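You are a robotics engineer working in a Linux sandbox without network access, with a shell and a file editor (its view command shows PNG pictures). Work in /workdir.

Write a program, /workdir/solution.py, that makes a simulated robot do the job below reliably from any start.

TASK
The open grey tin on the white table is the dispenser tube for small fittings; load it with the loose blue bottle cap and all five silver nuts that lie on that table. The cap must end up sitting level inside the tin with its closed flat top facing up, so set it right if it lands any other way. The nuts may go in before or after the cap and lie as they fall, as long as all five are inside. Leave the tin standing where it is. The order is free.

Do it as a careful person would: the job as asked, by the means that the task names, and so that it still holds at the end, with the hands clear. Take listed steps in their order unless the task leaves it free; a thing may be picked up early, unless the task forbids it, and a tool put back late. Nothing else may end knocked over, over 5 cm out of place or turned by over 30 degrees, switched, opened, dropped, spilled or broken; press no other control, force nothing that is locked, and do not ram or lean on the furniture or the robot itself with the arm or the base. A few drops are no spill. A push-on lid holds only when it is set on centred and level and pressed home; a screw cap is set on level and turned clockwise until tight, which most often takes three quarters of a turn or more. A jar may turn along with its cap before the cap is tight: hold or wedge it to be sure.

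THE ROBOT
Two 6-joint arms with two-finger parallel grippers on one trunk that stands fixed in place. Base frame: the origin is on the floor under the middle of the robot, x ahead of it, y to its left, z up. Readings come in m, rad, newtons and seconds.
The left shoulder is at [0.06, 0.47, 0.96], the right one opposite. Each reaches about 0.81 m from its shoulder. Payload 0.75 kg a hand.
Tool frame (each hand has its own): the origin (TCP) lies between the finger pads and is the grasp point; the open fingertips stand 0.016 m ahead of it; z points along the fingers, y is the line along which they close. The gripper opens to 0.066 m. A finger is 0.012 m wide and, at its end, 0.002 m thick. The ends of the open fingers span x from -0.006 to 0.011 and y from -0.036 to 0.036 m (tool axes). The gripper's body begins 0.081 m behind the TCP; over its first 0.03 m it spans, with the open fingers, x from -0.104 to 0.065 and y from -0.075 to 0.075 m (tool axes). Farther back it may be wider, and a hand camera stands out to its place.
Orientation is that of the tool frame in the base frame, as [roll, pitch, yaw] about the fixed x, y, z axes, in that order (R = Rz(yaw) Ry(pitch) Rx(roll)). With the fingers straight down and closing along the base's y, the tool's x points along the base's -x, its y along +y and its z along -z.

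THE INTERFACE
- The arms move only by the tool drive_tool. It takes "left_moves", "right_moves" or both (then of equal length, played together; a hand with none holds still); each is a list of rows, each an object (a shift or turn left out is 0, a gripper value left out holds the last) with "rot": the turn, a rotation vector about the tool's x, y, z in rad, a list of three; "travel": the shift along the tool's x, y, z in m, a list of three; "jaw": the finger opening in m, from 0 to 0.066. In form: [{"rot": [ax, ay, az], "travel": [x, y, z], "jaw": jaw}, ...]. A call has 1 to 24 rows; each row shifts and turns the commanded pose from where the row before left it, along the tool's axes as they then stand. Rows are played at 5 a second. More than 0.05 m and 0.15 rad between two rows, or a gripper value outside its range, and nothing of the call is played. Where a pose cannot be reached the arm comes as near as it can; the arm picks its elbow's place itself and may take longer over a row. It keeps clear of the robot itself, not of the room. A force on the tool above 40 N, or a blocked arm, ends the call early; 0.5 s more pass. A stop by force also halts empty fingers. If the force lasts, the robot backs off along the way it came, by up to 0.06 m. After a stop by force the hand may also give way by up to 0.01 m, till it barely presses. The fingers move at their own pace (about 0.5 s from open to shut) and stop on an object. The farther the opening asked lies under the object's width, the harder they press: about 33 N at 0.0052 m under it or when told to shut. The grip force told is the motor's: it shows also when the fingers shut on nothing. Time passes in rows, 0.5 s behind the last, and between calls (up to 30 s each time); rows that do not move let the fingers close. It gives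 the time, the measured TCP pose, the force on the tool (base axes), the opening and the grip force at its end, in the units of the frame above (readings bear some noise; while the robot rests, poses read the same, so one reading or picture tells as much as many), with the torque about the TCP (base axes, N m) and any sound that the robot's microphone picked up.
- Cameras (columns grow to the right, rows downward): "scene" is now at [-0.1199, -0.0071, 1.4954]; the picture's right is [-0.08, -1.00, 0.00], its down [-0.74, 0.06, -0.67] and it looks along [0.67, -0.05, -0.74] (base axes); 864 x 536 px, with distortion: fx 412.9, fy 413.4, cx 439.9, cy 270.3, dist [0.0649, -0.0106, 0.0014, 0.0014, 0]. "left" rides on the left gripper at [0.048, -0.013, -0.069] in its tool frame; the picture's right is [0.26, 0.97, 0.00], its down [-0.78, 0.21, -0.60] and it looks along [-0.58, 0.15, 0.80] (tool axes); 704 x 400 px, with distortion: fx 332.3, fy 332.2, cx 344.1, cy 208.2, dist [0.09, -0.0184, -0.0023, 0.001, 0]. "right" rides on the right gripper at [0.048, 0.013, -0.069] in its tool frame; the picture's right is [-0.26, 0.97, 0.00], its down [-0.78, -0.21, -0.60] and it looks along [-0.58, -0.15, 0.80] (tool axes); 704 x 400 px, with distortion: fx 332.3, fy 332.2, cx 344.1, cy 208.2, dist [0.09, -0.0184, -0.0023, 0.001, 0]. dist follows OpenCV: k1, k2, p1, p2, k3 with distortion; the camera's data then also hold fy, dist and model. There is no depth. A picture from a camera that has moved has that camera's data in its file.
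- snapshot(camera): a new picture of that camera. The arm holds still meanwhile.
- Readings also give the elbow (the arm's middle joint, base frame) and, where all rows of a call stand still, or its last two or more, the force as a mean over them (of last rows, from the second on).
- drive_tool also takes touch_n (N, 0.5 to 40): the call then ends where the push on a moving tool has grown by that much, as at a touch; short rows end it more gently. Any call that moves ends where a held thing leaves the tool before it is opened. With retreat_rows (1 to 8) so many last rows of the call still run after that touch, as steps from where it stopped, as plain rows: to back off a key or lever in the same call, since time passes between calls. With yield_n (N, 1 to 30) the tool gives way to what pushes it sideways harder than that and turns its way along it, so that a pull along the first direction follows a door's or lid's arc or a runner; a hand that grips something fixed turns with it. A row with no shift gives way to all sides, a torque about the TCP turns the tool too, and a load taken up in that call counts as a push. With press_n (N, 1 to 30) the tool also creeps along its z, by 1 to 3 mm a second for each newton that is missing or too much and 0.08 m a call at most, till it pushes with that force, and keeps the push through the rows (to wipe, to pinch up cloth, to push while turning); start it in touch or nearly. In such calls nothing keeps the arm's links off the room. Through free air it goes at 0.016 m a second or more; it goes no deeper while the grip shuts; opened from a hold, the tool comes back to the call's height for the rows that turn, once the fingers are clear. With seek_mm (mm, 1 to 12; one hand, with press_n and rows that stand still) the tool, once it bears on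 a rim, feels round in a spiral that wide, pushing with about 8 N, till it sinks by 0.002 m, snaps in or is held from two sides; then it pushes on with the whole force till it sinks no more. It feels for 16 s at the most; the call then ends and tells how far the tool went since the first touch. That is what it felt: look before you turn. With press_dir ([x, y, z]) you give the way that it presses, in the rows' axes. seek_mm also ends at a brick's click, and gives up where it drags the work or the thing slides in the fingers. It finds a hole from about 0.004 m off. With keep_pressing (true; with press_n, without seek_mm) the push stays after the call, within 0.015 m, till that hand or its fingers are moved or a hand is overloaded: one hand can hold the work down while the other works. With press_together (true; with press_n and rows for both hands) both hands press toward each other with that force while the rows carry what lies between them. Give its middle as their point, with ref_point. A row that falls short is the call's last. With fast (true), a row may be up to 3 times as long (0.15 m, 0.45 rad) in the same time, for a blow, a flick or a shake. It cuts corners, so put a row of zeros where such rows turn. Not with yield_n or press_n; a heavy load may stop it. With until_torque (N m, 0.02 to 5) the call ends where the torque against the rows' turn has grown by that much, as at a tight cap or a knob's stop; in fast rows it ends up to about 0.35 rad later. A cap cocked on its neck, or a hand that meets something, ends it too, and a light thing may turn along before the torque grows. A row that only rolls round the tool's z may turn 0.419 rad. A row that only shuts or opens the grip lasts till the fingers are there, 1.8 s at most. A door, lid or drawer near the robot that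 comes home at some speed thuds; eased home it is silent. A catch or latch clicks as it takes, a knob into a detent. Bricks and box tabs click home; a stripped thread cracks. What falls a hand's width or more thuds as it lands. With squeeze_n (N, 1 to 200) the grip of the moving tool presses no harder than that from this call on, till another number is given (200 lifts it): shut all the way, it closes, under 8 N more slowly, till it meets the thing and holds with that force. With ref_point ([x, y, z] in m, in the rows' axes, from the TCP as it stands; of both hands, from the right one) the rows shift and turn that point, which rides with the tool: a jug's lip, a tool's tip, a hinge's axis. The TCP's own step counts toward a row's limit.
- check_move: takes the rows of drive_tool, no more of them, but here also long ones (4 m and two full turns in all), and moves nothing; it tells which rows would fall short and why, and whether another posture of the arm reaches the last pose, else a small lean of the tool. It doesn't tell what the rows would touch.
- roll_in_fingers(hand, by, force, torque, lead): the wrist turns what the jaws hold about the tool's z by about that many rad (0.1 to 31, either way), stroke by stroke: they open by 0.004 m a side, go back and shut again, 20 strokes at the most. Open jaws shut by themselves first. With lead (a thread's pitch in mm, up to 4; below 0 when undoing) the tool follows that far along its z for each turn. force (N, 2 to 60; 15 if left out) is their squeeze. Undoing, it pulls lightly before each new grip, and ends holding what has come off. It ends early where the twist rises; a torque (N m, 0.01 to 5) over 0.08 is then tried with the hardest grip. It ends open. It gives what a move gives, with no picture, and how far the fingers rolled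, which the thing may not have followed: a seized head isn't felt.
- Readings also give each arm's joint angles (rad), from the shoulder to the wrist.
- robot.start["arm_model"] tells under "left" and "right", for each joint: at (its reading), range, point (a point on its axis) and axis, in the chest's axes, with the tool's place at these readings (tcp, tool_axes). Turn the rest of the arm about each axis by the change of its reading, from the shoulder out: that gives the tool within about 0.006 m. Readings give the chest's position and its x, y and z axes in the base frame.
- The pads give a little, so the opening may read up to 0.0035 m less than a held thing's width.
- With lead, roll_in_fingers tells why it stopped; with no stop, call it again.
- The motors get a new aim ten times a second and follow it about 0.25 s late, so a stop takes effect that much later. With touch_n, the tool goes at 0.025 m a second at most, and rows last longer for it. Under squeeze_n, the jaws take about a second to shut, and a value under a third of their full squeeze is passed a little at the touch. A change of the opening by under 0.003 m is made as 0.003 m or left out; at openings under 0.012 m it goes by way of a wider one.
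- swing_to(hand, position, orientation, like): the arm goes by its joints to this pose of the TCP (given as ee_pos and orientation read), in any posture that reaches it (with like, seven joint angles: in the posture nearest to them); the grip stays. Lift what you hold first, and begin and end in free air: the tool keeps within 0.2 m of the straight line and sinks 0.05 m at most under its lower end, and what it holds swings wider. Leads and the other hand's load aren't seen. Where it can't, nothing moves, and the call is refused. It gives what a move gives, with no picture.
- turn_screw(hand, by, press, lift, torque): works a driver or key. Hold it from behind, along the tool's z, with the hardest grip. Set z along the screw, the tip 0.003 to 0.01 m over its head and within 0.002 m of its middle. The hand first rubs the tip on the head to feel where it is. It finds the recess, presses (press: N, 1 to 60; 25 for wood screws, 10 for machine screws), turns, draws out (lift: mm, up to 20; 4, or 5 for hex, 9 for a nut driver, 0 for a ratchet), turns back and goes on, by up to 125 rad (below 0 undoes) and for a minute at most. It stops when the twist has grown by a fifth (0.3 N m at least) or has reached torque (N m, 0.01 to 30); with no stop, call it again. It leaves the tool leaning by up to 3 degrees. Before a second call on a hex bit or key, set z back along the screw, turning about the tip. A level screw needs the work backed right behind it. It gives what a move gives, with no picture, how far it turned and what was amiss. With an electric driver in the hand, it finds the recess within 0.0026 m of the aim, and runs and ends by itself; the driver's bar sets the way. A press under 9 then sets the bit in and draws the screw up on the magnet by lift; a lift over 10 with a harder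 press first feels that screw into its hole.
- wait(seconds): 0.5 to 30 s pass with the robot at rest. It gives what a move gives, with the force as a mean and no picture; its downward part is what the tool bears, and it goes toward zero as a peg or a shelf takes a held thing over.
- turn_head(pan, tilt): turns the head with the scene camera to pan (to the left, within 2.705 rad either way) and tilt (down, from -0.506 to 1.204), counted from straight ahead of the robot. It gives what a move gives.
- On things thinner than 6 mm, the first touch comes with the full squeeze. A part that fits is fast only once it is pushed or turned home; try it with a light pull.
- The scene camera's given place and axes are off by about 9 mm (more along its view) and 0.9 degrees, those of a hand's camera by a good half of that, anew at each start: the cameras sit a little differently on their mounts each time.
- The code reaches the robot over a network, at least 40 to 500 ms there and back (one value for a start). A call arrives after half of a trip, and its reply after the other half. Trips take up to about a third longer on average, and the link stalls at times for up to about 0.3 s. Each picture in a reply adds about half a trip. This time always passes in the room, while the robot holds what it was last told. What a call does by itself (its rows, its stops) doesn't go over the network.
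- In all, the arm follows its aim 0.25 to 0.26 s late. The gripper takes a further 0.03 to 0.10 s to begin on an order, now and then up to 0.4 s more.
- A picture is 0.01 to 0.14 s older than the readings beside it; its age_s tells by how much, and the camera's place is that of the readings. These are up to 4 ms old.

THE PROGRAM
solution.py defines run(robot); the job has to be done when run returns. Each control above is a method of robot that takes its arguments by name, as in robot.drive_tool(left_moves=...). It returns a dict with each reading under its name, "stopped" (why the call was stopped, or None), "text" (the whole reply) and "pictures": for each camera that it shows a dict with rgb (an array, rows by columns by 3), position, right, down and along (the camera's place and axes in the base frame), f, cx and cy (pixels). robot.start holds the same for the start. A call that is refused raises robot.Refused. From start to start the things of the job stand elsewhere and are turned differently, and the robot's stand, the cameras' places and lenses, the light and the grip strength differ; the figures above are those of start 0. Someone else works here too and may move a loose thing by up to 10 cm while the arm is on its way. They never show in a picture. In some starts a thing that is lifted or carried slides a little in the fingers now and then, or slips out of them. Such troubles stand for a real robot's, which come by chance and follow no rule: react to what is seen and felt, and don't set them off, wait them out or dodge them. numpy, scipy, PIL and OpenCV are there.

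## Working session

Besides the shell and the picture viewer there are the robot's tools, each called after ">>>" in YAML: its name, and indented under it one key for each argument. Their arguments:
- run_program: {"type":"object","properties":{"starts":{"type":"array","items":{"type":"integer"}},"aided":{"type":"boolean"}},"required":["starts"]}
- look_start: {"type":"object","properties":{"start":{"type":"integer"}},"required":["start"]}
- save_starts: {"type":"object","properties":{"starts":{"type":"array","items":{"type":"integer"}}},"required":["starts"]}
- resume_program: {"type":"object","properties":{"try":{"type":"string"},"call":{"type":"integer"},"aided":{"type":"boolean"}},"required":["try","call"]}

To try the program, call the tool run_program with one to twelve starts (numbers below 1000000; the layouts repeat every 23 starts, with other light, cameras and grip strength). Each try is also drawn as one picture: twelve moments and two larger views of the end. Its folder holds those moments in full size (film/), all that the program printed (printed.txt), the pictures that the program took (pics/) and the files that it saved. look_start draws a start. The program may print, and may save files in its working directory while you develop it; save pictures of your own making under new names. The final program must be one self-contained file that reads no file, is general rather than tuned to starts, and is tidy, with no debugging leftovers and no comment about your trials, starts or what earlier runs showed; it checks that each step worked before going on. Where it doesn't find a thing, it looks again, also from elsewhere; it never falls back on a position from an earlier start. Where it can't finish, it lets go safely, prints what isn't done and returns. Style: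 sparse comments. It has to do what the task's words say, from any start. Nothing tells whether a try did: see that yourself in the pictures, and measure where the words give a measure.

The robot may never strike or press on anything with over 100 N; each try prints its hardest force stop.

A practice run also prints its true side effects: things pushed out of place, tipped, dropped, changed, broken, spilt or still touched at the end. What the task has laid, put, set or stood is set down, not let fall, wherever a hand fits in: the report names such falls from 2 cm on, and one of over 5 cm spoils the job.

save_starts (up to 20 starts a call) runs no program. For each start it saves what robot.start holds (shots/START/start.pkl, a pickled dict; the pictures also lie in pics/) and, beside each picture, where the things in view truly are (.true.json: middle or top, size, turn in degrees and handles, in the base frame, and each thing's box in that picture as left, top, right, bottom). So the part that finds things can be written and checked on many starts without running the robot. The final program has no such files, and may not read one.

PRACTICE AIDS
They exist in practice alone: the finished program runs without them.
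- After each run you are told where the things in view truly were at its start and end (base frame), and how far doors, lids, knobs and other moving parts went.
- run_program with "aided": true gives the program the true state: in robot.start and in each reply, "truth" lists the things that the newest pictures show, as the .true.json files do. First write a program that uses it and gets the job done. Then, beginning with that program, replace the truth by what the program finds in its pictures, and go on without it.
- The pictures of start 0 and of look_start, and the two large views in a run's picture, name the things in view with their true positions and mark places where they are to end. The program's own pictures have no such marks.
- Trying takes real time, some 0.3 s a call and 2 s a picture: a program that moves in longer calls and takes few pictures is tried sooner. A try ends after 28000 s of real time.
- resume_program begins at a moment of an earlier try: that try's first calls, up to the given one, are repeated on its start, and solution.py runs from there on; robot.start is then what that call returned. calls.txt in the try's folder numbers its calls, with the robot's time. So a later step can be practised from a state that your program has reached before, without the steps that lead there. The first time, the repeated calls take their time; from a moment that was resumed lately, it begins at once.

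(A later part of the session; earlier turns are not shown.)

>>> run_program:
  starts: [3,0]
  aided: true

```text
start 3: the program ran to its end; ended at 226 s after 168 calls; force stops 0; side effects: nut is still touched; picture: runs/009_start3/film.png
truly, at the start (base frame, m): cap middle [0.49, 0.166, 0.933], turned -90.0 degrees; nut middle [0.431, 0.116, 0.924], turned -160.0 degrees; spares tin middle [0.382, 0.015, 0.96], turned -10.0 degrees; nut middle [0.541, -0.076, 0.924], turned 85.0 degrees; nut middle [0.417, -0.117, 0.924], turned 93.0 degrees; nut middle [0.398, 0.193, 0.924], turned -113.0 degrees; nut middle [0.514, -0.202, 0.924], turned -134.0 degrees
truly, at the end (base frame, m): cap middle [0.385, 0.001, 0.937], turned -108.0 degrees; tin top [0.382, 0.015, 0.924], turned -10.0 degrees; nut middle [0.389, 0.0, 0.954], turned -175.0 degrees; spares tin middle [0.382, 0.015, 0.96], turned -10.0 degrees; nut middle [0.303, 0.473, 1.149], turned -60.0 degrees; square adapter plate middle [0.623, -0.371, 0.929], turned -92.0 degrees; front dock contact block middle [0.61, -0.74, 0.984], slid to -0.0 (shut 0.0, open 0.003)
truly, parts that move: front dock contact block slides from 0 (shut) to 3 (open) mm: -0 at the start, -0 to -0 on the way, -0 at the end; corner dock lock pin slides from 0 (shut) to 26 (open) mm: 0 at the start, 0 to 0 on the way, 0 at the end; corner dock contact block slides from 0 (shut) to 3 (open) mm: 2 at the start, 2 to 2 on the way, 2 at the end

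start 0: the program ran to its end; ended at 253 s after 167 calls; force stops 0; side effects: nut is still touched; picture: runs/009_start0/film.png
truly, at the start (base frame, m): cap middle [0.53, 0.09, 0.933], turned -90.0 degrees; nut middle [0.366, 0.164, 0.924], turned 54.0 degrees; spares tin middle [0.404, -0.036, 0.96], turned -149.0 degrees; nut middle [0.586, -0.17, 0.924], turned 18.0 degrees; nut middle [0.334, -0.141, 0.924], turned 179.0 degrees; nut middle [0.532, 0.16, 0.924], turned -70.0 degrees; nut middle [0.577, -0.205, 0.924], turned -99.0 degrees
truly, at the end (base frame, m): cap middle [0.416, -0.053, 0.937], turned -106.0 degrees; nut middle [0.288, 0.475, 1.154], turned 119.0 degrees; spares tin middle [0.404, -0.036, 0.96], turned -149.0 degrees; nut middle [0.407, -0.022, 0.928], turned 132.0 degrees; nut middle [0.419, -0.057, 0.954], turned -114.0 degrees; square adapter plate middle [0.663, -0.447, 0.929], turned -92.0 degrees; front dock contact block middle [0.61, -0.74, 0.984], slid to -0.0 (shut 0.0, open 0.003)
truly, parts that move: front dock contact block slides from 0 (shut) to 3 (open) mm: -0 at the start, -0 to -0 on the way, -0 at the end; corner dock lock pin slides from 0 (shut) to 26 (open) mm: 0 at the start, 0 to 0 on the way, 0 at the end; corner dock contact block slides from 0 (shut) to 3 (open) mm: 2 at the start, 2 to 2 on the way, 2 at the end
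```

```bash
cd /workdir; cut -c1-260 runs/009_start3/log.txt; echo; cut -c1-260 runs/009_start0/log.txt
```

```text
survey [0.375 0.016 0.92 ] Thing(kind='cap', pos=array([0.485, 0.171, 0.933]), lie=None, yaw=0.0, score=0.0) [(array([ 0.413, -0.116]), np.float64(0.09)), (array([0.426, 0.12 ]), np.float64(0.084)), (array([0.392, 0.197]), np.float64(0.082)), (array([ 0.511, -
calibrated left [-9.457 -2.99   4.004] [-1.916  0.724  0.   ]
inspect left [0.485 0.171 0.933] [array([0.42 , 0.117])] Thing(kind='cap', pos=array([0.48 , 0.167, 0.933]), lie='flat', yaw=np.float64(0.0), score=np.float64(0.9560929048679605))
 pick left cap [0.48  0.167 0.933] pitch 15 cost 1.46
  refine [ 0.334 -1.093  0.   ] dz 0.4 0.98
  refine [ 0.846 -0.258  0.   ] dz -0.5 0.99
  at [-0.293  1.337  0.289]
  grip 0.0458
  deliver left height 34 lean 15
  tin [-1.476  0.087  0.   ] dz -1.6
  at [-0.151 -1.025  0.576] 0.0458
  in tin None
inspect left [0.42  0.117 0.924] [array([0.424, 0.117]), array([0.391, 0.195])] None
 pick left nut [0.424 0.117 0.924] pitch 0 cost 1.66
  refine [-0.279 -0.209  0.   ] dz -2.6 1.00
  refine [ 0.195 -0.349  0.   ] dz -0.4 0.99
  at [ 0.253 -0.192  0.021]
  grip 0.0154
  deliver left height 41 lean 15
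  tin [0.013 0.032 0.   ] dz 3.0
  at [-1.136 -0.786  3.081] 0.0154
inspect left [0.391 0.195 0.924] [array([0.391, 0.194])] None
 pick left nut [0.391 0.194 0.924] pitch 0 cost 1.67
  refine [-0.415  0.142  0.   ] dz -3.2 1.00
  refine [ 0.8   -0.344  0.   ] dz -0.0 0.88
  at [-0.308  1.24   0.642]
  grip 0.0154
  deliver left height 41 lean 15
  tin [ 0.127 -0.202  0.   ] dz 3.4
  at [-0.961  0.158 -1.743] 0.0154
calibrated right [-6.453  3.801 -1.027] [-0.749 -0.309  0.   ]
inspect right [ 0.413 -0.116  0.924] [array([ 0.412, -0.114]), array([ 0.539, -0.078])] None
 pick right nut [ 0.412 -0.114  0.924] pitch 0 cost 1.67
  refine [-2.602  1.645  0.   ] dz -2.0 0.94
  refine [-0.691 -0.097  0.   ] dz 1.2 0.73
  at [0.767 0.177 0.923]
  grip 0.0154
  deliver right height 41 lean 20
  tin [-1.849  3.34   0.   ] dz 1.2
  at [ 0.365 -0.284 -0.248] 0.0154
inspect right [ 0.539 -0.078  0.924] [array([ 0.505, -0.196]), array([ 0.536, -0.072])] None
 pick right nut [ 0.536 -0.072  0.924] pitch 25 cost 2.12
TROUBLE the nut is not where it lay
survey [0.375 0.016 0.92 ] None [(array([ 0.471, -0.071]), np.float64(0.082)), (array([ 0.511, -0.2  ]), np.float64(0.072)), (array([0.422, 0.324]), np.float64(0.024)), (array([0.342, 0.194]), np.float64(0.021))]
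inspect right [ 0.471 -0.071  0.924] [array([ 0.504, -0.2  ]), array([ 0.47 , -0.068])] None
 pick right nut [ 0.47  -0.068  0.924] pitch 15 cost 1.98
  refine [ 1.048 -4.864  0.   ] dz -2.1 0.98
  refine [-0.105 -0.184  0.   ] dz 0.2 0.98
  at [-0.399  0.427  1.422]
  grip 0.0154
  deliver right height 41 lean 20
  tin [-0.185 -0.066  0.   ] dz 2.0
  at [-0.884 -0.311  0.989] 0.0154
inspect right [ 0.504 -0.2    0.924] [array([ 0.511, -0.203])] None
 pick right nut [ 0.511 -0.203  0.924] pitch 0 cost 1.72
  refine [-2.242  2.875  0.   ] dz -2.2 0.98
  refine [-0.402 -0.05   0.   ] dz 0.6 0.98
  at [ 0.166 -0.661 -1.647]
  grip 0.0154
  deliver right height 41 lean 20
  tin [ 0.181 -0.037  0.   ] dz 1.5
  at [-0.365 -0.026 -1.378] 0.0154

survey [ 0.405 -0.029  0.92 ] Thing(kind='cap', pos=array([0.537, 0.101, 0.933]), lie=None, yaw=0.0, score=0.0) [(array([ 0.34 , -0.135]), np.float64(0.139)), (array([0.367, 0.172]), np.float64(0.108)), (array([ 0.587, -0.195]), np.float64(0.102)), (array([ 0.
calibrated left [-0.112 -0.731  3.026] [ 0.24  -2.382  0.   ]
inspect left [0.537 0.101 0.933] [array([0.533, 0.164])] Thing(kind='cap', pos=array([0.531, 0.094, 0.933]), lie='flat', yaw=np.float64(0.0), score=np.float64(0.9504353650368386))
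 pick left cap [0.531 0.094 0.933] pitch 30 cost 2.01
  refine [2.234 1.457 0.   ] dz 1.5 0.96
  refine [-0.047  0.412  0.   ] dz -0.6 0.98
  at [-0.911  1.175 -0.919]
  grip 0.0455
  deliver left height 37 lean 30
  tin [2.267 1.018 0.   ] dz -1.9
  at [ 1.53  -0.19  -0.622] 0.0455
  in tin None
inspect left [0.533 0.164 0.924] [array([0.528, 0.161])] None
 pick left nut [0.528 0.161 0.924] pitch 10 cost 1.87
  refine [0.724 2.528 0.   ] dz -1.3 1.00
  refine [-0.331  0.466  0.   ] dz -0.6 1.00
  at [ 1.035  0.748 -0.54 ]
  grip 0.0155
  deliver left height 41 lean 28
  tin [0.023 0.179 0.   ] dz 1.3
  at [ 0.615 -0.213  0.058] 0.0155
calibrated right [ 4.785 10.458  2.22 ] [ 0.005 -0.595  0.   ]
inspect right [ 0.34  -0.135  0.924] [array([ 0.335, -0.133])] None
 pick right nut [ 0.335 -0.133  0.924] pitch 0 cost 1.66
  refine [ 1.261 -1.875  0.   ] dz -3.7 1.00
  refine [ 0.496 -0.33   0.   ] dz 0.1 1.00
  at [-1.223  1.499 -0.02 ]
  grip 0.0155
  deliver right height 41 lean 12
  tin [ 2.594 -1.331  0.   ] dz 1.3
  at [-0.111 -0.19  -1.045] 0.0155
inspect left [0.367 0.172 0.924] [array([0.363, 0.167])] None
 pick left nut [0.363 0.167 0.924] pitch 0 cost 1.69
  refine [-0.63   1.627  0.   ] dz -4.2 0.99
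  refine [0.233 0.417 0.   ] dz -0.3 0.97
  at [ 0.277  0.018 -1.545]
  grip 0.0155
  deliver left height 41 lean 28
  tin [0.184 0.02  0.   ] dz 4.8
  at [-0.629  1.363 -0.178] 0.0155
inspect right [ 0.587 -0.195  0.924] [array([ 0.579, -0.193]), array([ 0.587, -0.158])] None
 pick right nut [ 0.579 -0.193  0.924] pitch 15 cost 2.15
  refine [-2.389 -2.345  0.   ] dz -0.5 1.00
  refine [ 0.509 -0.725  0.   ] dz 0.4 0.99
  at [ 0.733  1.451 -0.863]
  grip 0.0153
  deliver right height 41 lean 12
  tin [-0.096 -0.219  0.   ] dz -0.1
  at [-0.685 -0.359 -0.048] 0.0153
inspect right [ 0.587 -0.158  0.924] [array([ 0.585, -0.158])] None
 pick right nut [ 0.585 -0.158  0.924] pitch 20 cost 2.02
  refine [ 0.819 -3.196  0.   ] dz 0.7 0.99
  refine [ 0.426 -0.748  0.   ] dz -0.0 0.99
  at [-0.544 -0.239 -0.754]
  grip 0.0153
  deliver right height 41 lean 12
  tin [-0.012  0.119  0.   ] dz -0.5
  at [ 0.603 -0.179  0.659] 0.0153
```

View /workdir/runs/009_start3/film.png

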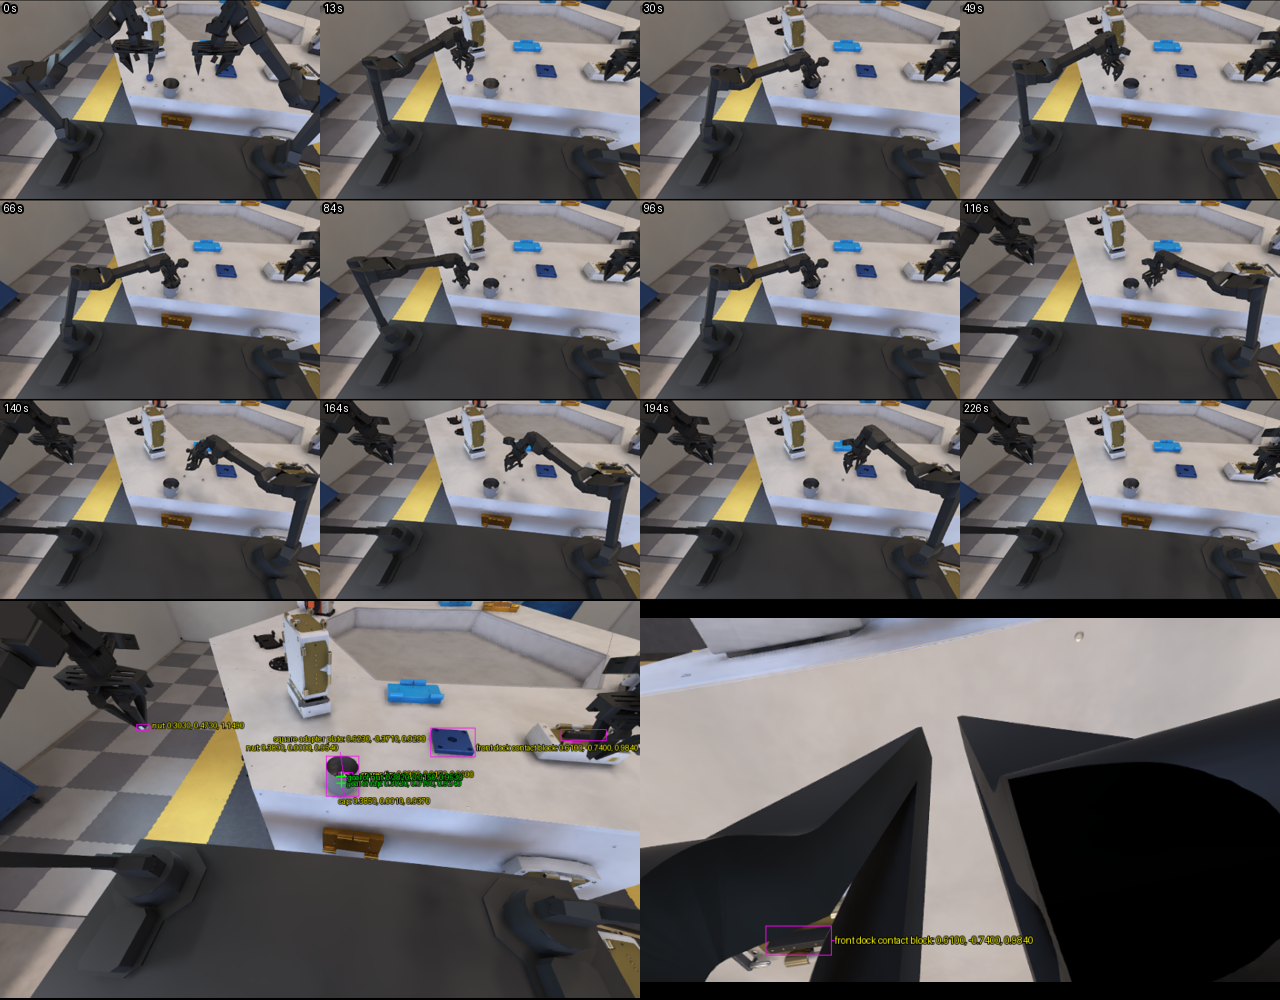

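```bash
cd /workdir/dev; cat build.sh; cat src/1_base.py src/2_view.py src/3_find.py
```

```text
#!/bin/bash
cd /workdir/dev; cat src/[0-9]*.py $1 > ../solution.py
"""Loads the blue cap and the five nuts into the spares tin.

The head camera maps the table. The hand cameras, calibrated on their own
fingertips and on the tin, guide every grasp and every release.
"""
import copy
from dataclasses import dataclass, field

import cv2
import numpy as np
from scipy.spatial.transform import Rotation

TABLE = 0.92
AREA = np.array([[0.22, -0.55], [0.80, 0.50]])
TIN_R, TIN_BORE, TIN_H, TIN_FLOOR = 0.048, 0.0465, 0.08, 0.004
CAP_R, CAP_H = 0.0235, 0.026
NUT_FLATS, NUT_R, NUT_H, HOLE_R = 0.016, 0.0093, 0.008, 0.00425
NUTS = 5

JAW_MAX = 0.066
TIP = np.array([0.0044, 0.0, 0.016])
UP = np.array([0.0, 0.0, 1.0])


class Trouble(Exception):
    """A step did not work; the job looks again and starts that step anew."""


def turn(vector):
    return Rotation.from_rotvec(vector).as_matrix()


def turn_of(matrix):
    return Rotation.from_matrix(matrix).as_rotvec()


def length(v):
    return np.linalg.norm(v, axis=-1)


def unit(v):
    return v / np.maximum(length(v), 1e-12)[..., None]


def spoke(angle):
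    return np.stack([np.cos(angle), np.sin(angle), np.zeros_like(angle)], -1)


def spokes(n):
    return spoke(np.arange(n) * 2 * np.pi / n)


def bearing(v):
    return np.arctan2(v[1], v[0])


def wrap(angle, period=2 * np.pi):
    return (angle + period / 2) % period - period / 2


def apart(a, b):
    return length((a - b)[..., :2])


def at_height(p, z):
    return np.array([p[0], p[1], z])


def box_points(low, high, step):
    sides = (np.linspace(a, b, int(np.ceil((b - a) / step)) + 1) for a, b in zip(low, high))
    return np.stack(np.meshgrid(*sides), -1).reshape(-1, 3)


def square(centre, half):
    return centre[:2] + np.array([[-half], [half]])


def within(pos, area):
    return bool(np.all((area[0] <= pos[:2]) & (pos[:2] <= area[1])))


# ---------------------------------------------------------------- pictures

def sample(image, uv):
    uv = np.asarray(uv, np.float32)
    grid = uv.reshape(-1, uv.shape[-2] if uv.ndim > 1 else 1, 2)
    return cv2.remap(image, grid, None, cv2.INTER_LINEAR).reshape(uv.shape[:-1] + image.shape[2:])


class View:
    """A picture with its camera; `free` is 0 where the fingers hide the room."""

    def __init__(self, picture):
        self.rgb = picture["rgb"].astype(np.float32)
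        self.grey = self.rgb.mean(2)
        self.free = np.ones_like(self.grey)
        self.focal = np.array([picture["f"], picture.get("fy", picture["f"])])
        self.centre = np.array([picture["cx"], picture["cy"]])
        self.dist = np.array(picture.get("dist", np.zeros(5)), float)
        self.pos = np.array(picture["position"], float)
        axes = np.array([picture["right"], picture["down"], picture["along"]]).T
        self.axes = Rotation.from_matrix(axes).as_matrix()
        self.pivot = self.pos

    def placed(self, pose):
        view = copy.copy(self)
        view.pos, view.axes, view.pivot = pose.pos, pose.axes, pose.pos
        return view

    def moved(self, shift, rotation=(0, 0, 0)):
        view, matrix = copy.copy(self), turn(rotation)
        view.pivot = self.pivot + shift
        view.pos = view.pivot + matrix @ (self.pos - self.pivot)
        view.axes = matrix @ self.axes
        return view

    def project(self, points):
        q = (points - self.pos) @ self.axes
        z = np.maximum(q[..., 2], 1e-5)
        x, y = q[..., 0] / z, q[..., 1] / z
        wide = np.maximum(np.hypot(x, y) / 1.6, 1)
        x, y = x / wide, y / wide
        k1, k2, p1, p2, k3 = self.dist
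        r = x * x + y * y
        gain = 1 + r * (k1 + r * (k2 + r * k3))
        u = x * gain + 2 * p1 * x * y + p2 * (r + 2 * x * x)
        v = y * gain + 2 * p2 * x * y + p1 * (r + 2 * y * y)
        return np.stack([u, v], -1) * self.focal + self.centre

    def on_plane(self, uv, z):
        matrix = np.diag([*self.focal, 1.0])
        matrix[:2, 2] = self.centre
        xy = cv2.undistortPoints(np.array(uv, float).reshape(1, 1, 2), matrix, self.dist)
        ray = self.axes @ np.append(xy, 1)
        return self.pos + ray * (z - self.pos[2]) / min(ray[2], -1e-6)

    def without(self, solids):
        return self.masked(hull_mask(self, solids))

    def through(self, opening):
        return self.masked(1 - hull_mask(self, [opening]))

    def masked(self, mask):
        view = copy.copy(self)
        view.free = self.free * cv2.erode(mask, np.ones((5, 5)))
        return view

    def sees(self, points):
        return sample(self.free, self.project(points)) > 0.99

    def flattened(self, image, area, z, step):
        """The image laid out on a level grid: grid points, values, and where they are seen."""
        x, y = (np.arange(low, high, step) for low, high in area.T)
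        grid = np.stack(np.meshgrid(x, y, [z], indexing="ij"), -1)[:, :, 0]
        uv = self.project(grid)
        return grid, sample(image, uv), sample(self.free, uv) > 0.99

    def blueness(self):
        """Blue against red, with the colour cast of the bright table taken out."""
        bright = (self.grey > np.percentile(self.grey, 70)) & (self.rgb.max(2) < 253)
        white = np.median(self.rgb[bright], 0) if bright.any() else np.ones(3)
        rgb = cv2.GaussianBlur(self.rgb, (0, 0), 0.8) * (white.mean() / white)
        return (rgb[..., 2] - rgb[..., :2].mean(2)) / (rgb[..., 2] + 25)


@dataclass
class Edges:
    """Points of an outline; `sign` is 1 where the picture is brighter outward, 0 if unknown."""
    points: np.ndarray
    along: np.ndarray
    outward: np.ndarray
    sign: np.ndarray
    shown: np.ndarray

    def __add__(self, other):
        return Edges(*map(np.concatenate, zip(vars(self).values(), vars(other).values())))

    def placed(self, pos, axes):
        return Edges(pos + self.points @ axes.T, self.along @ axes.T, self.outward @ axes.T, self.sign, self.shown)

    def in_picture(self, view):
        uv = view.project(self.points)
        along = unit(view.project(self.points + 1e-4 * self.along) - uv)
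        normal = along[:, ::-1] * [1, -1]
        outward = view.project(self.points + 1e-4 * self.outward) - uv
        return uv, along, normal * np.sign((outward * normal).sum(1))[:, None]


def edges(points, along, outward, sign, shown=True):
    n = len(points)
    return Edges(points, np.broadcast_to(along, (n, 3)), np.broadcast_to(outward, (n, 3)),
                 np.full(n, sign), np.full(n, shown))


def nearest_edges(view, image, outline, span):
    """For each outline point: pixel, normal, offset to the edge beside it, weight, visibility."""
    uv, along, normal = outline.in_picture(view)
    steps = np.arange(-span - 1, span + 1.01, 0.25)
    lines = uv[:, None] + steps[:, None] * normal[:, None]
    profile = sum(sample(image, lines + k * along[:, None]) for k in (-1, 0, 1)) / 3
    slope, steps = profile[:, 8:] - profile[:, :-8], steps[4:-4]
    slope = np.where(outline.sign[:, None] == 0, abs(slope), slope * outline.sign[:, None])
    best = (slope * (1 - 0.4 * (steps / span) ** 2)).argmax(1)
    strength = slope[np.arange(len(uv)), best]
    peak = (abs(steps - steps[best, None]) <= 1.5) * np.maximum(slope - 0.6 * strength[:, None], 0) + 1e-9
    shown = outline.shown & (sample(view.free, lines).min(1) > 0.99)
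    weight = shown * np.clip((strength - 3) / 14, 0, 1)
    return uv, normal, (peak * steps).sum(1) / peak.sum(1), weight, shown


@dataclass
class Fit:
    x: np.ndarray
    hits: np.ndarray
    shown: np.ndarray

    def share(self, part=slice(None)):
        return self.hits[part].sum() / max(self.shown[part].sum(), 1)


def trace(image, model, start, sigma, spans):
    """Fits x, expected within sigma of zero, so that model(x) = (view, outline) lies on edges."""
    x, sigma = np.array(start, float), np.array(sigma, float)
    for span in spans:
        uv, normal, gap, weight, shown = nearest_edges(model(x)[0], image, model(x)[1], span)
        nudged = (model(x + nudge) for nudge in np.diag(sigma) * 1e-3)
        slopes = np.stack([((v.project(o.points) - uv) * normal).sum(1) * 1e3 for v, o in nudged], 1)
        step = np.zeros(len(x))
        for scale in (1.0, 0.6, 0.4, 0.3, 0.3):
            trust = weight / (1 + ((gap - slopes @ step) / (scale * span)) ** 2) ** 2
            step = np.linalg.solve(slopes.T @ (trust[:, None] * slopes) + np.eye(len(x)),
                                   slopes.T @ (trust * gap) - x / sigma)
        x = x + step * sigma
    return Fit(x, (weight > 0.3) & (abs(gap - slopes @ step) < 1), shown)


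def peaks(score, floor, width):
    """Grid indices of the local maxima over the floor, the highest first."""
    score = score.astype(np.float32)
    found = np.argwhere((score > floor) & (score == cv2.dilate(score, np.ones((width, width)))))
    return sorted(map(tuple, found), key=lambda index: -score[index])


def around(grid_image, radius, n):
    """The grid image as seen at n places on a circle (radius in cells) round each cell."""
    size = grid_image.shape[::-1]
    return np.array([cv2.warpAffine(grid_image.astype(np.float32), np.array([[1, 0, -dx], [0, 1, -dy]]), size)
                     for dx, dy, _ in radius * spokes(n)])


def hull_mask(view, solids):
    """A mask of the picture that is 0 on these convex solids."""
    mask = np.ones_like(view.grey)
    for points in solids:
        hull = cv2.convexHull(np.round(view.project(points.reshape(-1, 3))).astype(np.int32))
        cv2.fillConvexPoly(mask, hull, 0)
    return mask


# ---------------------------------------------------------------- finding things

def disc_points(radius, height):
    return np.concatenate([radius * spokes(24) + z * UP for z in (-height / 2, 0, height / 2)])


@dataclass(eq=False)
class Thing:
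    """The cap or a nut. `lie` is "flat", "side" or "upturned", or None before a close look.

    `yaw` points across a flat nut's flats, or along the axis of a thing on its side.
    """
    kind: str
    pos: np.ndarray
    lie: str = None
    yaw: float = 0.0
    score: float = 0.0

    @property
    def size(self):
        return (CAP_R, CAP_H) if self.kind == "cap" else (NUT_R, NUT_H)

    @property
    def axes(self):
        return turn(self.yaw * UP) @ turn([0, np.pi / 2 * (self.lie == "side"), 0])

    def points(self):
        return self.pos + disc_points(*self.size) @ self.axes.T


def cylinder(eye, middle, axis, radius, height, sign):
    """The silhouette of a cylinder; the first 48 points are the rim that faces the eye."""
    axis = axis * np.sign(axis @ (eye - middle))
    sideways = eye - middle - axis * (axis @ (eye - middle))
    near, far = unit(sideways), length(sideways)
    frame = np.array([near, np.cross(axis, near), axis])
    graze = np.arccos(min(radius / far, 1))
    back = spoke(np.linspace(graze, 2 * np.pi - graze, 48)) @ frame
    front = spoke(np.linspace(-graze, graze, 32)) @ frame
    flank = spoke(np.repeat([-graze, graze], 8)) @ frame
    rise = np.tile(np.linspace(-0.4, 0.4, 8), 2)[:, None] * height * axis
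    oblique = far > 1.3 * radius
    return (edges(middle + radius * back + height / 2 * axis, np.cross(axis, back), back + axis, sign)
            + edges(middle + radius * front - height / 2 * axis, np.cross(axis, front), front - axis, sign, oblique)
            + edges(middle + radius * flank + rise, axis, flank, sign, oblique))


def ring(middle, radius, n, sign):
    return edges(middle + radius * spokes(n), np.cross(UP, spokes(n)), spokes(n), sign)


RIM = slice(0, 96)


def tin_outline(eye, foot):
    wall = cylinder(eye, foot + TIN_H / 2 * UP, UP, TIN_R, TIN_H, 0)
    wall.shown[:48] = False
    return ring(foot + TIN_H * UP, TIN_BORE, RIM.stop, 1) + wall


def tin_guesses(view, area):
    """Places of the tin's foot where the picture shows a dark mouth of the right size."""
    step = 0.002
    padded = area + np.array([[-0.06], [0.06]])
    grid, shade, seen = view.flattened(np.log(view.grey + 10), padded, TABLE + TIN_H, step)
    shade = cv2.GaussianBlur(shade, (0, 0), 1)
    inner, outer = (TIN_BORE - 0.006) / step, (TIN_BORE + 0.006) / step
    both = around(seen, inner, 32) * around(seen, outer, 32) > 0.99
    rise = np.tanh((around(shade, outer, 32) - around(shade, inner, 32)) / 0.5)
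    score = (rise * both).sum(0) / (0.5 * both.sum(0) + 16)
    return [at_height(grid[index], TABLE) for index in peaks(score, 0.2, 7)[:3]]


def fit_tin(view, guess, sigma):
    """Fits the tin's place (x, y), the camera's height and its lean about x and y."""
    def model(x):
        seen = view.moved(x[2] * UP, [x[3], x[4], 0])
        return seen, tin_outline(seen.pos, guess + [x[0], x[1], 0])

    reach = np.clip(0.008 * view.focal[0] / length(view.pos - guess), 3, 14)
    return trace(view.grey, model, np.zeros(5), sigma, np.round(np.geomspace(reach, 2, 7)))


def find_tin(view, area, sigma):
    """The tin's foot with the camera's errors of height and lean, or None."""
    fits = [(guess, fit_tin(view, guess, sigma)) for guess in tin_guesses(view, area)]
    fits = [(guess, fit) for guess, fit in fits if fit.share(RIM) > 0.72 and fit.hits[RIM].sum() >= 20]
    if not fits:
        return None
    guess, fit = max(fits, key=lambda pair: pair[1].hits.sum())
    return guess + [*fit.x[:2], 0], fit.x[2], np.append(fit.x[3:], 0)


def fit_range(view, image, guess, outline, start, spans):
    """Fits a thing's place, its turn about the vertical and the camera's height error to outline(eye, place, turn)."""
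    slant = (view.pos - guess) / (view.pos - guess)[2] - UP

    def placed(x):
        return view.moved(x[2] * UP), guess + [x[0], x[1], 0] - x[2] * slant

    def model(x):
        seen, place = placed(x)
        return seen, outline(seen.pos, place, x[3])

    fit = trace(image, model, start, [0.003, 0.003, 0.005, 0.2], spans)
    return fit, *placed(fit.x)


def cap_overlap(view, blob, cap):
    """Moves the cap's silhouette onto the blob and tells how well the two cover each other."""
    middle = np.argwhere(blob).mean(0)[::-1]
    for _ in range(3):
        shape = (1 - hull_mask(view, [cap.points()])) * view.free > 0
        if not shape.any():
            return 0.0
        overlap = (shape & blob).sum() / (shape | blob).sum()
        cap.pos = view.on_plane(view.project(cap.pos) + middle - np.argwhere(shape).mean(0)[::-1], cap.pos[2])
    return overlap


def find_cap(view, area, floor=TABLE, lies=("flat", "side")):
    """The cap and the camera's height error, or None."""
    blue = view.blueness()
    count, labels, stats, centres = cv2.connectedComponentsWithStats(((blue > 0.27) * view.free).astype(np.uint8))
    caps = []
    for label in range(1, count):
        pos = view.on_plane(centres[label], floor + CAP_H / 2)
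        size = stats[label, cv2.CC_STAT_AREA] * (length(pos - view.pos) / view.focal[0] / CAP_R) ** 2 / np.pi
        if not (0.2 < size < 2.5 and within(pos, area)):
            continue
        for lie in lies:
            height, yaws = (CAP_R, np.radians(np.arange(0, 180, 15))) if lie == "side" else (CAP_H / 2, [0.0])
            for yaw in yaws:
                cap = Thing("cap", view.on_plane(centres[label], floor + height), lie, yaw)
                cap.score = cap_overlap(view, labels == label, cap)
                caps.append(cap)
    cap = max(caps, key=lambda c: c.score, default=None)
    if cap is None or cap.score < 0.65:
        return None
    reach = np.clip(0.003 * view.focal[0] / length(view.pos - cap.pos), 2, 10)
    fit, seen, cap.pos = fit_range(
        view, 150 * blue, cap.pos,
        lambda eye, place, spin: cylinder(eye, place, turn(spin * UP) @ cap.axes[:, 2], CAP_R, CAP_H, -1),
        np.zeros(4), np.round(np.geomspace(reach, 2, 4)))
    cap.yaw += fit.x[3]
    return (cap, fit.x[2]) if fit.share() > 0.6 and fit.hits.sum() > 20 else None


def nut_spots(view, area):
    """Nut-sized busy patches with bare table round them, the likeliest first."""
    step = 0.001
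    grid, shade, seen = view.flattened(np.log(view.grey + 20), area, TABLE + NUT_H / 2, step)
    _, blue, _ = view.flattened(view.blueness(), area, TABLE + NUT_H / 2, step)
    seen = cv2.erode(seen.astype(np.float32), np.ones((7, 7)))
    if not seen.any():
        return []
    soft = cv2.GaussianBlur(shade, (0, 0), 1.2)
    dx, dy = np.gradient(soft) * (seen * (abs(blue) < 0.2))
    xx, xy, yy = (cv2.GaussianBlur(d, (0, 0), 4.5) for d in (dx * dx, dx * dy, dy * dy))
    busy = np.sqrt(np.maximum((xx + yy) / 2 - np.hypot((xx - yy) / 2, xy), 0))
    table = np.percentile(shade[seen > 0], 75)
    spots = []
    for index in peaks(busy * seen, 0.02, 17):
        collar = np.array(index[::-1]) + 0.018 / step * spokes(24)[:, :2]
        collar = collar[sample(seen, collar) > 0.99]
        if len(collar) < 10:
            continue
        ground = np.median(sample(soft, collar))
        bare = np.mean((abs(sample(soft, collar) - ground) < 0.2) & (abs(sample(blue, collar)) < 0.13))
        strength = busy[index] - np.median(sample(busy, collar))
        if ground > table - 0.5 and bare > 0.5 and strength > 0.02:
            spots.append(Thing("nut", grid[index], score=strength * bare ** 3))
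    return sorted(spots, key=lambda spot: -spot.score)


def find_nut(view, guess, reach):
    """A flat nut within reach of the guess, known by its hole, and the camera's height error, or None."""
    image = 60 * np.log(view.grey + 20)
    top = at_height(guess, TABLE + NUT_H)
    scale = view.focal[0] / length(top - view.pos)
    slope = np.dstack(np.gradient(cv2.GaussianBlur(image, (0, 0), max(0.7, 0.0004 * scale)))[::-1])
    shifts = box_points((-reach, -reach, 0), (reach, reach, 0), 0.0005)
    uv, along, normal = ring(top, HOLE_R, 32, 1).in_picture(view)
    g = sample(slope, uv + (view.project(top + shifts) - view.project(top))[:, None])
    match = np.tanh(((g * normal).sum(2) - abs((g * along).sum(2))) * scale / 12000).mean(1)
    top = top + shifts[match.argmax()]

    def hole(eye, place, spin):
        return ring(place, HOLE_R, 32, 1)

    rough, _, _ = fit_range(view, image, top, hole, np.zeros(4), (3, 2.5))
    light = 150 * (view.grey / np.percentile(view.grey, 85)) ** 2.2
    fit, seen, top = fit_range(view, light, top, hole, rough.x, (2, 2))
    # The top face shows a stripe toward the middle of each flat.
    angles = np.arange(120) * 2 * np.pi / 120
    face = sample(image, seen.project(top + np.linspace(0.0055, 0.0072, 5)[:, None, None] * spoke(angles))).mean(0)
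    beat = (abs(face - (np.roll(face, 4) + np.roll(face, -4)) / 2) * np.exp(6j * angles)).mean()
    if match.max() < 0.5 or rough.hits.mean() < 0.55 or abs(beat) < 0.12:
        return None
    return Thing("nut", top - NUT_H / 2 * UP, "flat", np.angle(beat) / 6, match.max()), fit.x[2]
```

```bash
cd /workdir/dev; cat src/4_hand.py src/5_arm.py
```

```text
# ---------------------------------------------------------------- the hand's shape

@dataclass
class Pose:
    pos: np.ndarray
    axes: np.ndarray

    def __matmul__(self, other):
        return Pose(self.place(other.pos), self.axes @ other.axes)

    def inverse(self):
        return Pose(-self.pos @ self.axes, self.axes.T)

    def place(self, points):
        return self.pos + points @ self.axes.T

    def shifted(self, shift):
        return Pose(self.pos + shift, self.axes)

    def back(self, distance):
        return self.shifted(-distance * self.axes[:, 2])


def hand_axes(yaw, pitch=0.0):
    """Fingers down, the camera on the side away from `yaw`; pitch tips the fingers toward `yaw`."""
    return turn(yaw * UP) @ turn([0, -pitch, 0]) @ np.diag([-1.0, 1.0, -1.0])


def finger_sections(jaw, depths):
    """Corners of both fingers' cross sections at these depths behind the tip."""
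    knots = [0, 0.053, 0.066, 0.072]
    near = np.interp(depths, knots, [0.0094, 0.020, 0.031, 0.022])
    far = np.interp(depths, knots, [-0.0006, -0.0186, -0.023, -0.022])
    inner = np.interp(depths, knots, [0.0, 0.0048, 0.006, 0.007]) + jaw / 2
    outer = np.interp(depths, knots, [0.0015, 0.0243, 0.026, 0.026]) + jaw / 2
    finger = np.stack([np.stack([x, y, TIP[2] - depths], -1)
                       for x, y in ((near, inner), (near, outer), (far, outer), (far, inner))], 1)
    return np.array([finger, finger * [1, -1, 1]])


def finger_points(jaw):
    corners = finger_sections(jaw, np.arange(0, 0.097, 0.002))
    faces = (corners + np.roll(corners, 1, 2))[:, ::2] / 2
    return np.concatenate([corners.reshape(-1, 3), faces.reshape(-1, 3)])


BODY = np.concatenate([box_points((-0.104, -0.075, -0.081), (0.065, 0.075, -0.081), 0.008),
                       box_points((-0.104, -0.075, -0.111), (0.065, 0.075, -0.096), 0.02),
                       box_points((0.038, -0.023, -0.079), (0.058, 0.023, -0.062), 0.01)])


def finger_outline(jaw):
    """The edges of both fingertips that the hand camera sees against the room."""
    sections = finger_sections(jaw, np.array([0.0, 0.03]))
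    outline = None
    for (tip, root), mirror in zip(sections, ([1, 1, 1], [1, -1, 1])):
        for start, end, outward in ((tip[1], root[1], (1, 0.5, 0.5)), (tip[0], tip[3], (0, -1, 0.3)),
                                    (tip[3], root[3], (-0.3, -1, 0))):
            line = edges(np.linspace(start, end, 16)[2:-2], unit(end - start), np.multiply(outward, mirror), 1)
            outline = line if outline is None else outline + line
    return outline


def find_mount(view, jaw, guess):
    """The camera's pose in the tool frame, from how it sees the fingertips; None if they don't show."""
    view, outline = view.placed(guess), finger_outline(jaw)
    view.free = np.ones_like(view.grey)
    image = 40 * np.log(view.grey + 10)
    shifts = box_points((-0.015, -0.015, -0.014), (0.015, 0.015, 0.014), 0.0012)
    uv = view.project(outline.points[::3] - shifts[:, None])
    across, soft = 4 * outline.in_picture(view)[2][::3], cv2.GaussianBlur(image, (0, 0), 2)
    contrast = np.clip(sample(soft, uv + across) - sample(soft, uv - across), -10, 25).sum(1)
    fit = trace(image, lambda x: (view.moved(x[:3], x[3:]), outline), [*shifts[contrast.argmax()], 0, 0, 0],
                [0.005] * 3 + [0.008] * 3, (6, 4, 3, 3))
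    if fit.share() < 0.85:
        return None
    view = view.moved(fit.x[:3], fit.x[3:])
    return Pose(view.pos, view.axes)


# ---------------------------------------------------------------- the arms

UPPER_ARM, FOREARM, WRIST_TO_TCP = 0.30594, 0.3, 0.2
REACH = 0.575
DEAD_BAND = 0.75 * np.array([0.002, 0.020, 0.012, 0.003, 0.006, 0.005])
WRIST_AXES = np.array([[0.0, 0.0, 1.0], [0.0, 1.0, 0.0], [-1.0, 0.0, 0.0]])
CRUISE = TABLE + TIN_H + 0.025


class Arm:
    """One arm. Poses are true ones: the readings, corrected by `shift` and `lean`."""

    def __init__(self, robot, side):
        self.robot, self.side = robot, side
        self.shoulder = np.array([0.06, 0.47 if side == "left" else -0.47, 0.96])
        self.shift, self.lean = np.zeros(3), np.eye(3)
        self.note(robot.start)
        self.aim, self.slack = self.read, np.zeros(6)
        camera = View(robot.start["pictures"][side])
        self.given_mount = self.mount = self.read.inverse() @ Pose(camera.pos, camera.axes)
        self.calibrated = False
        self.load = np.zeros((0, 3))

    def note(self, reply):
        axes = Rotation.from_euler("xyz", reply[self.side + "_orientation"]).as_matrix()
        self.read = Pose(np.array(reply[self.side + "_ee_pos"]), axes)
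        self.width = reply[self.side + "_grip_width"]

    @property
    def pose(self):
        return Pose(self.read.pos + self.shift, self.lean @ self.read.axes)

    def as_read(self, pose):
        return Pose(pose.pos - self.shift, self.lean.T @ pose.axes)

    def azimuth(self, pos):
        return bearing(pos - self.shoulder)

    def wrist(self, read):
        return read.back(WRIST_TO_TCP).pos - self.shoulder

    def joints(self, read):
        """Azimuth, the upper arm's slope, the elbow's bend and the three wrist angles."""
        wrist = self.wrist(read)
        far = min(length(wrist), UPPER_ARM + FOREARM - 1e-4)
        bend = np.arccos((far ** 2 - UPPER_ARM ** 2 - FOREARM ** 2) / (2 * UPPER_ARM * FOREARM))
        slope = np.arctan2(wrist[2], length(wrist[:2])) + np.arcsin(FOREARM * np.sin(bend) / far)
        m = (turn(bearing(wrist) * UP) @ turn([0, bend - slope, 0])).T @ read.axes @ WRIST_AXES.T
        return np.array([bearing(wrist), slope, bend,
                         np.arctan2(m[1, 0], -m[2, 0]), np.arccos(m[0, 0]), np.arctan2(m[0, 1], m[0, 2])])

    def pose_at(self, joints):
        azimuth, slope, bend = joints[:3]
        upper = turn(azimuth * UP) @ turn([0, -slope, 0])
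        fore = upper @ turn([0, bend, 0])
        axes = fore @ Rotation.from_euler("XYX", joints[3:]).as_matrix() @ WRIST_AXES
        return Pose(self.shoulder + UPPER_ARM * upper[:, 0] + FOREARM * fore[:, 0], axes).back(-WRIST_TO_TCP)

    def reaches(self, pose):
        read = self.as_read(pose)
        if not 0.28 < length(self.wrist(read)) <= REACH:
            return False
        roll, pitch, spin = self.joints(read)[3:]
        return abs(roll) < 1.4 and 0.35 < pitch < 2.1 and abs(spin) < 2.85

    def eased(self, pose):
        """The pose, leaned outward about the fingertips as far as it takes to reach it."""
        for _ in range(60):
            read = self.as_read(pose)
            if length(self.wrist(read)) <= REACH + 0.003 and self.joints(read)[4] < 2.12:
                break
            axes = turn(0.02 * unit(np.cross(pose.pos - self.shoulder, UP))) @ pose.axes
            pose = Pose(pose.place(TIP) - axes @ TIP, axes)
        return pose

    def line(self, start, goal, step=0.04):
        """Poses along a straight line, the wrist never turning through its back."""
        def spelled(pose):
            swing = np.cross(-UP, pose.axes[:, 2])
            swing = unit(swing) * np.arccos(np.clip(-pose.axes[2, 2], -1, 1))
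            yaw = bearing(-turn(-swing) @ pose.axes[:, 0])
            azimuth = self.azimuth(pose.pos)
            return np.array([*pose.pos, *swing, azimuth + wrap(yaw - azimuth)])

        a, b = spelled(start), spelled(goal)
        n = int(max(length((b - a)[:3]) / step, length((b - a)[3:]) / 0.12)) + 1
        return [Pose(v[:3], turn(v[3:6]) @ hand_axes(v[6])) for v in np.linspace(a, b, n + 1)[1:]]

    def drive(self, rows, **options):
        reply = self.robot.drive_tool(**{self.side + "_moves": rows}, **options)
        self.note(reply)
        if reply["stopped"]:
            self.aim, self.slack = self.read, np.zeros(6)
            raise Trouble(f"the {self.side} arm stopped: {reply['stopped']}")

    def follow(self, poses, jaw=None):
        """Plays the poses, taking up each joint's dead band where the joint turns back."""
        joints = self.joints(self.read)
        sag = np.clip(self.joints(self.aim) - joints - self.slack, -0.04, 0.04)
        rows = []
        for pose in poses:
            wanted = self.joints(self.as_read(pose))
            moving = abs(wanted - joints) > 0.002
            self.slack = np.where(moving, DEAD_BAND * np.sign(wanted - joints), self.slack)
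            joints = np.where(moving, wanted, joints)
            aim = self.pose_at(wanted + sag + self.slack)
            step = self.aim.inverse() @ aim
            spin = turn_of(step.axes)
            n = int(max(length(step.pos) / 0.049, length(spin) / 0.148)) + 1
            rows += [{"rot": (spin / n).tolist(), "travel": (step.pos / n @ turn(spin * k / n)).tolist()}
                     for k in range(n)]
            self.aim = aim
        if jaw is not None:
            rows[0]["jaw"] = jaw
        for first in range(0, len(rows), 24):
            self.drive(rows[first:first + 24])

    def settle(self, goal, within):
        """Corrects the soft arm until the fingertips read within that distance of the goal."""
        for _ in range(4):
            if length(goal.place(TIP) - self.pose.place(TIP)) < within:
                return
            self.follow([goal])

    def move(self, goal, within=0.002, step=0.012):
        self.follow(self.line(self.pose, goal, step))
        self.settle(goal, within)

    def points(self, pose):
        return pose.place(np.concatenate([finger_points(self.width), BODY, self.load]))

    def raised(self, pose):
        """The pose lifted, and leaned where need be, until hand and load clear the tin's rim."""
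        for _ in range(4):
            pose = self.eased(pose.shifted(max(CRUISE - self.points(pose)[:, 2].min(), 0) * UP))
        return pose

    def travel(self, goal, jaw=None, within=0.01):
        """Up, across and down."""
        start, end = self.raised(self.pose), self.raised(goal)
        path = [*map(self.eased, self.line(self.pose, start, 0.025)),
                *map(self.raised, self.line(start, end)),
                *map(self.eased, self.line(end, goal, 0.025))]
        self.follow(path, jaw)
        self.settle(path[-1], within)

    def set_jaw(self, jaw, **options):
        self.drive([{"jaw": jaw}], **options)

    def park(self):
        home = Pose(self.shoulder + [0.24, 0, 0.2], hand_axes(0.0))
        if length(home.pos - self.pose.pos) > 0.06:
            self.travel(home, within=0.04)

    def look(self):
        view = View(self.robot.snapshot(camera=self.side)["pictures"][self.side])
        self.read = Pose(view.pos, view.axes) @ self.given_mount.inverse()
        pose = self.pose
        view = view.placed(pose @ self.mount)
        view.pivot = pose.pos
        sections = pose.place(finger_sections(self.width, np.arange(0, 0.08, 0.011)))
        solids = [finger[k:k + 2] for finger in sections for k in range(len(finger) - 1)]
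        return view.without(solids + [pose.place(self.load)] * bool(len(self.load)))

    def correct(self, shift, rotation=(0, 0, 0)):
        self.shift, self.lean = self.shift + shift, turn(rotation) @ self.lean
```

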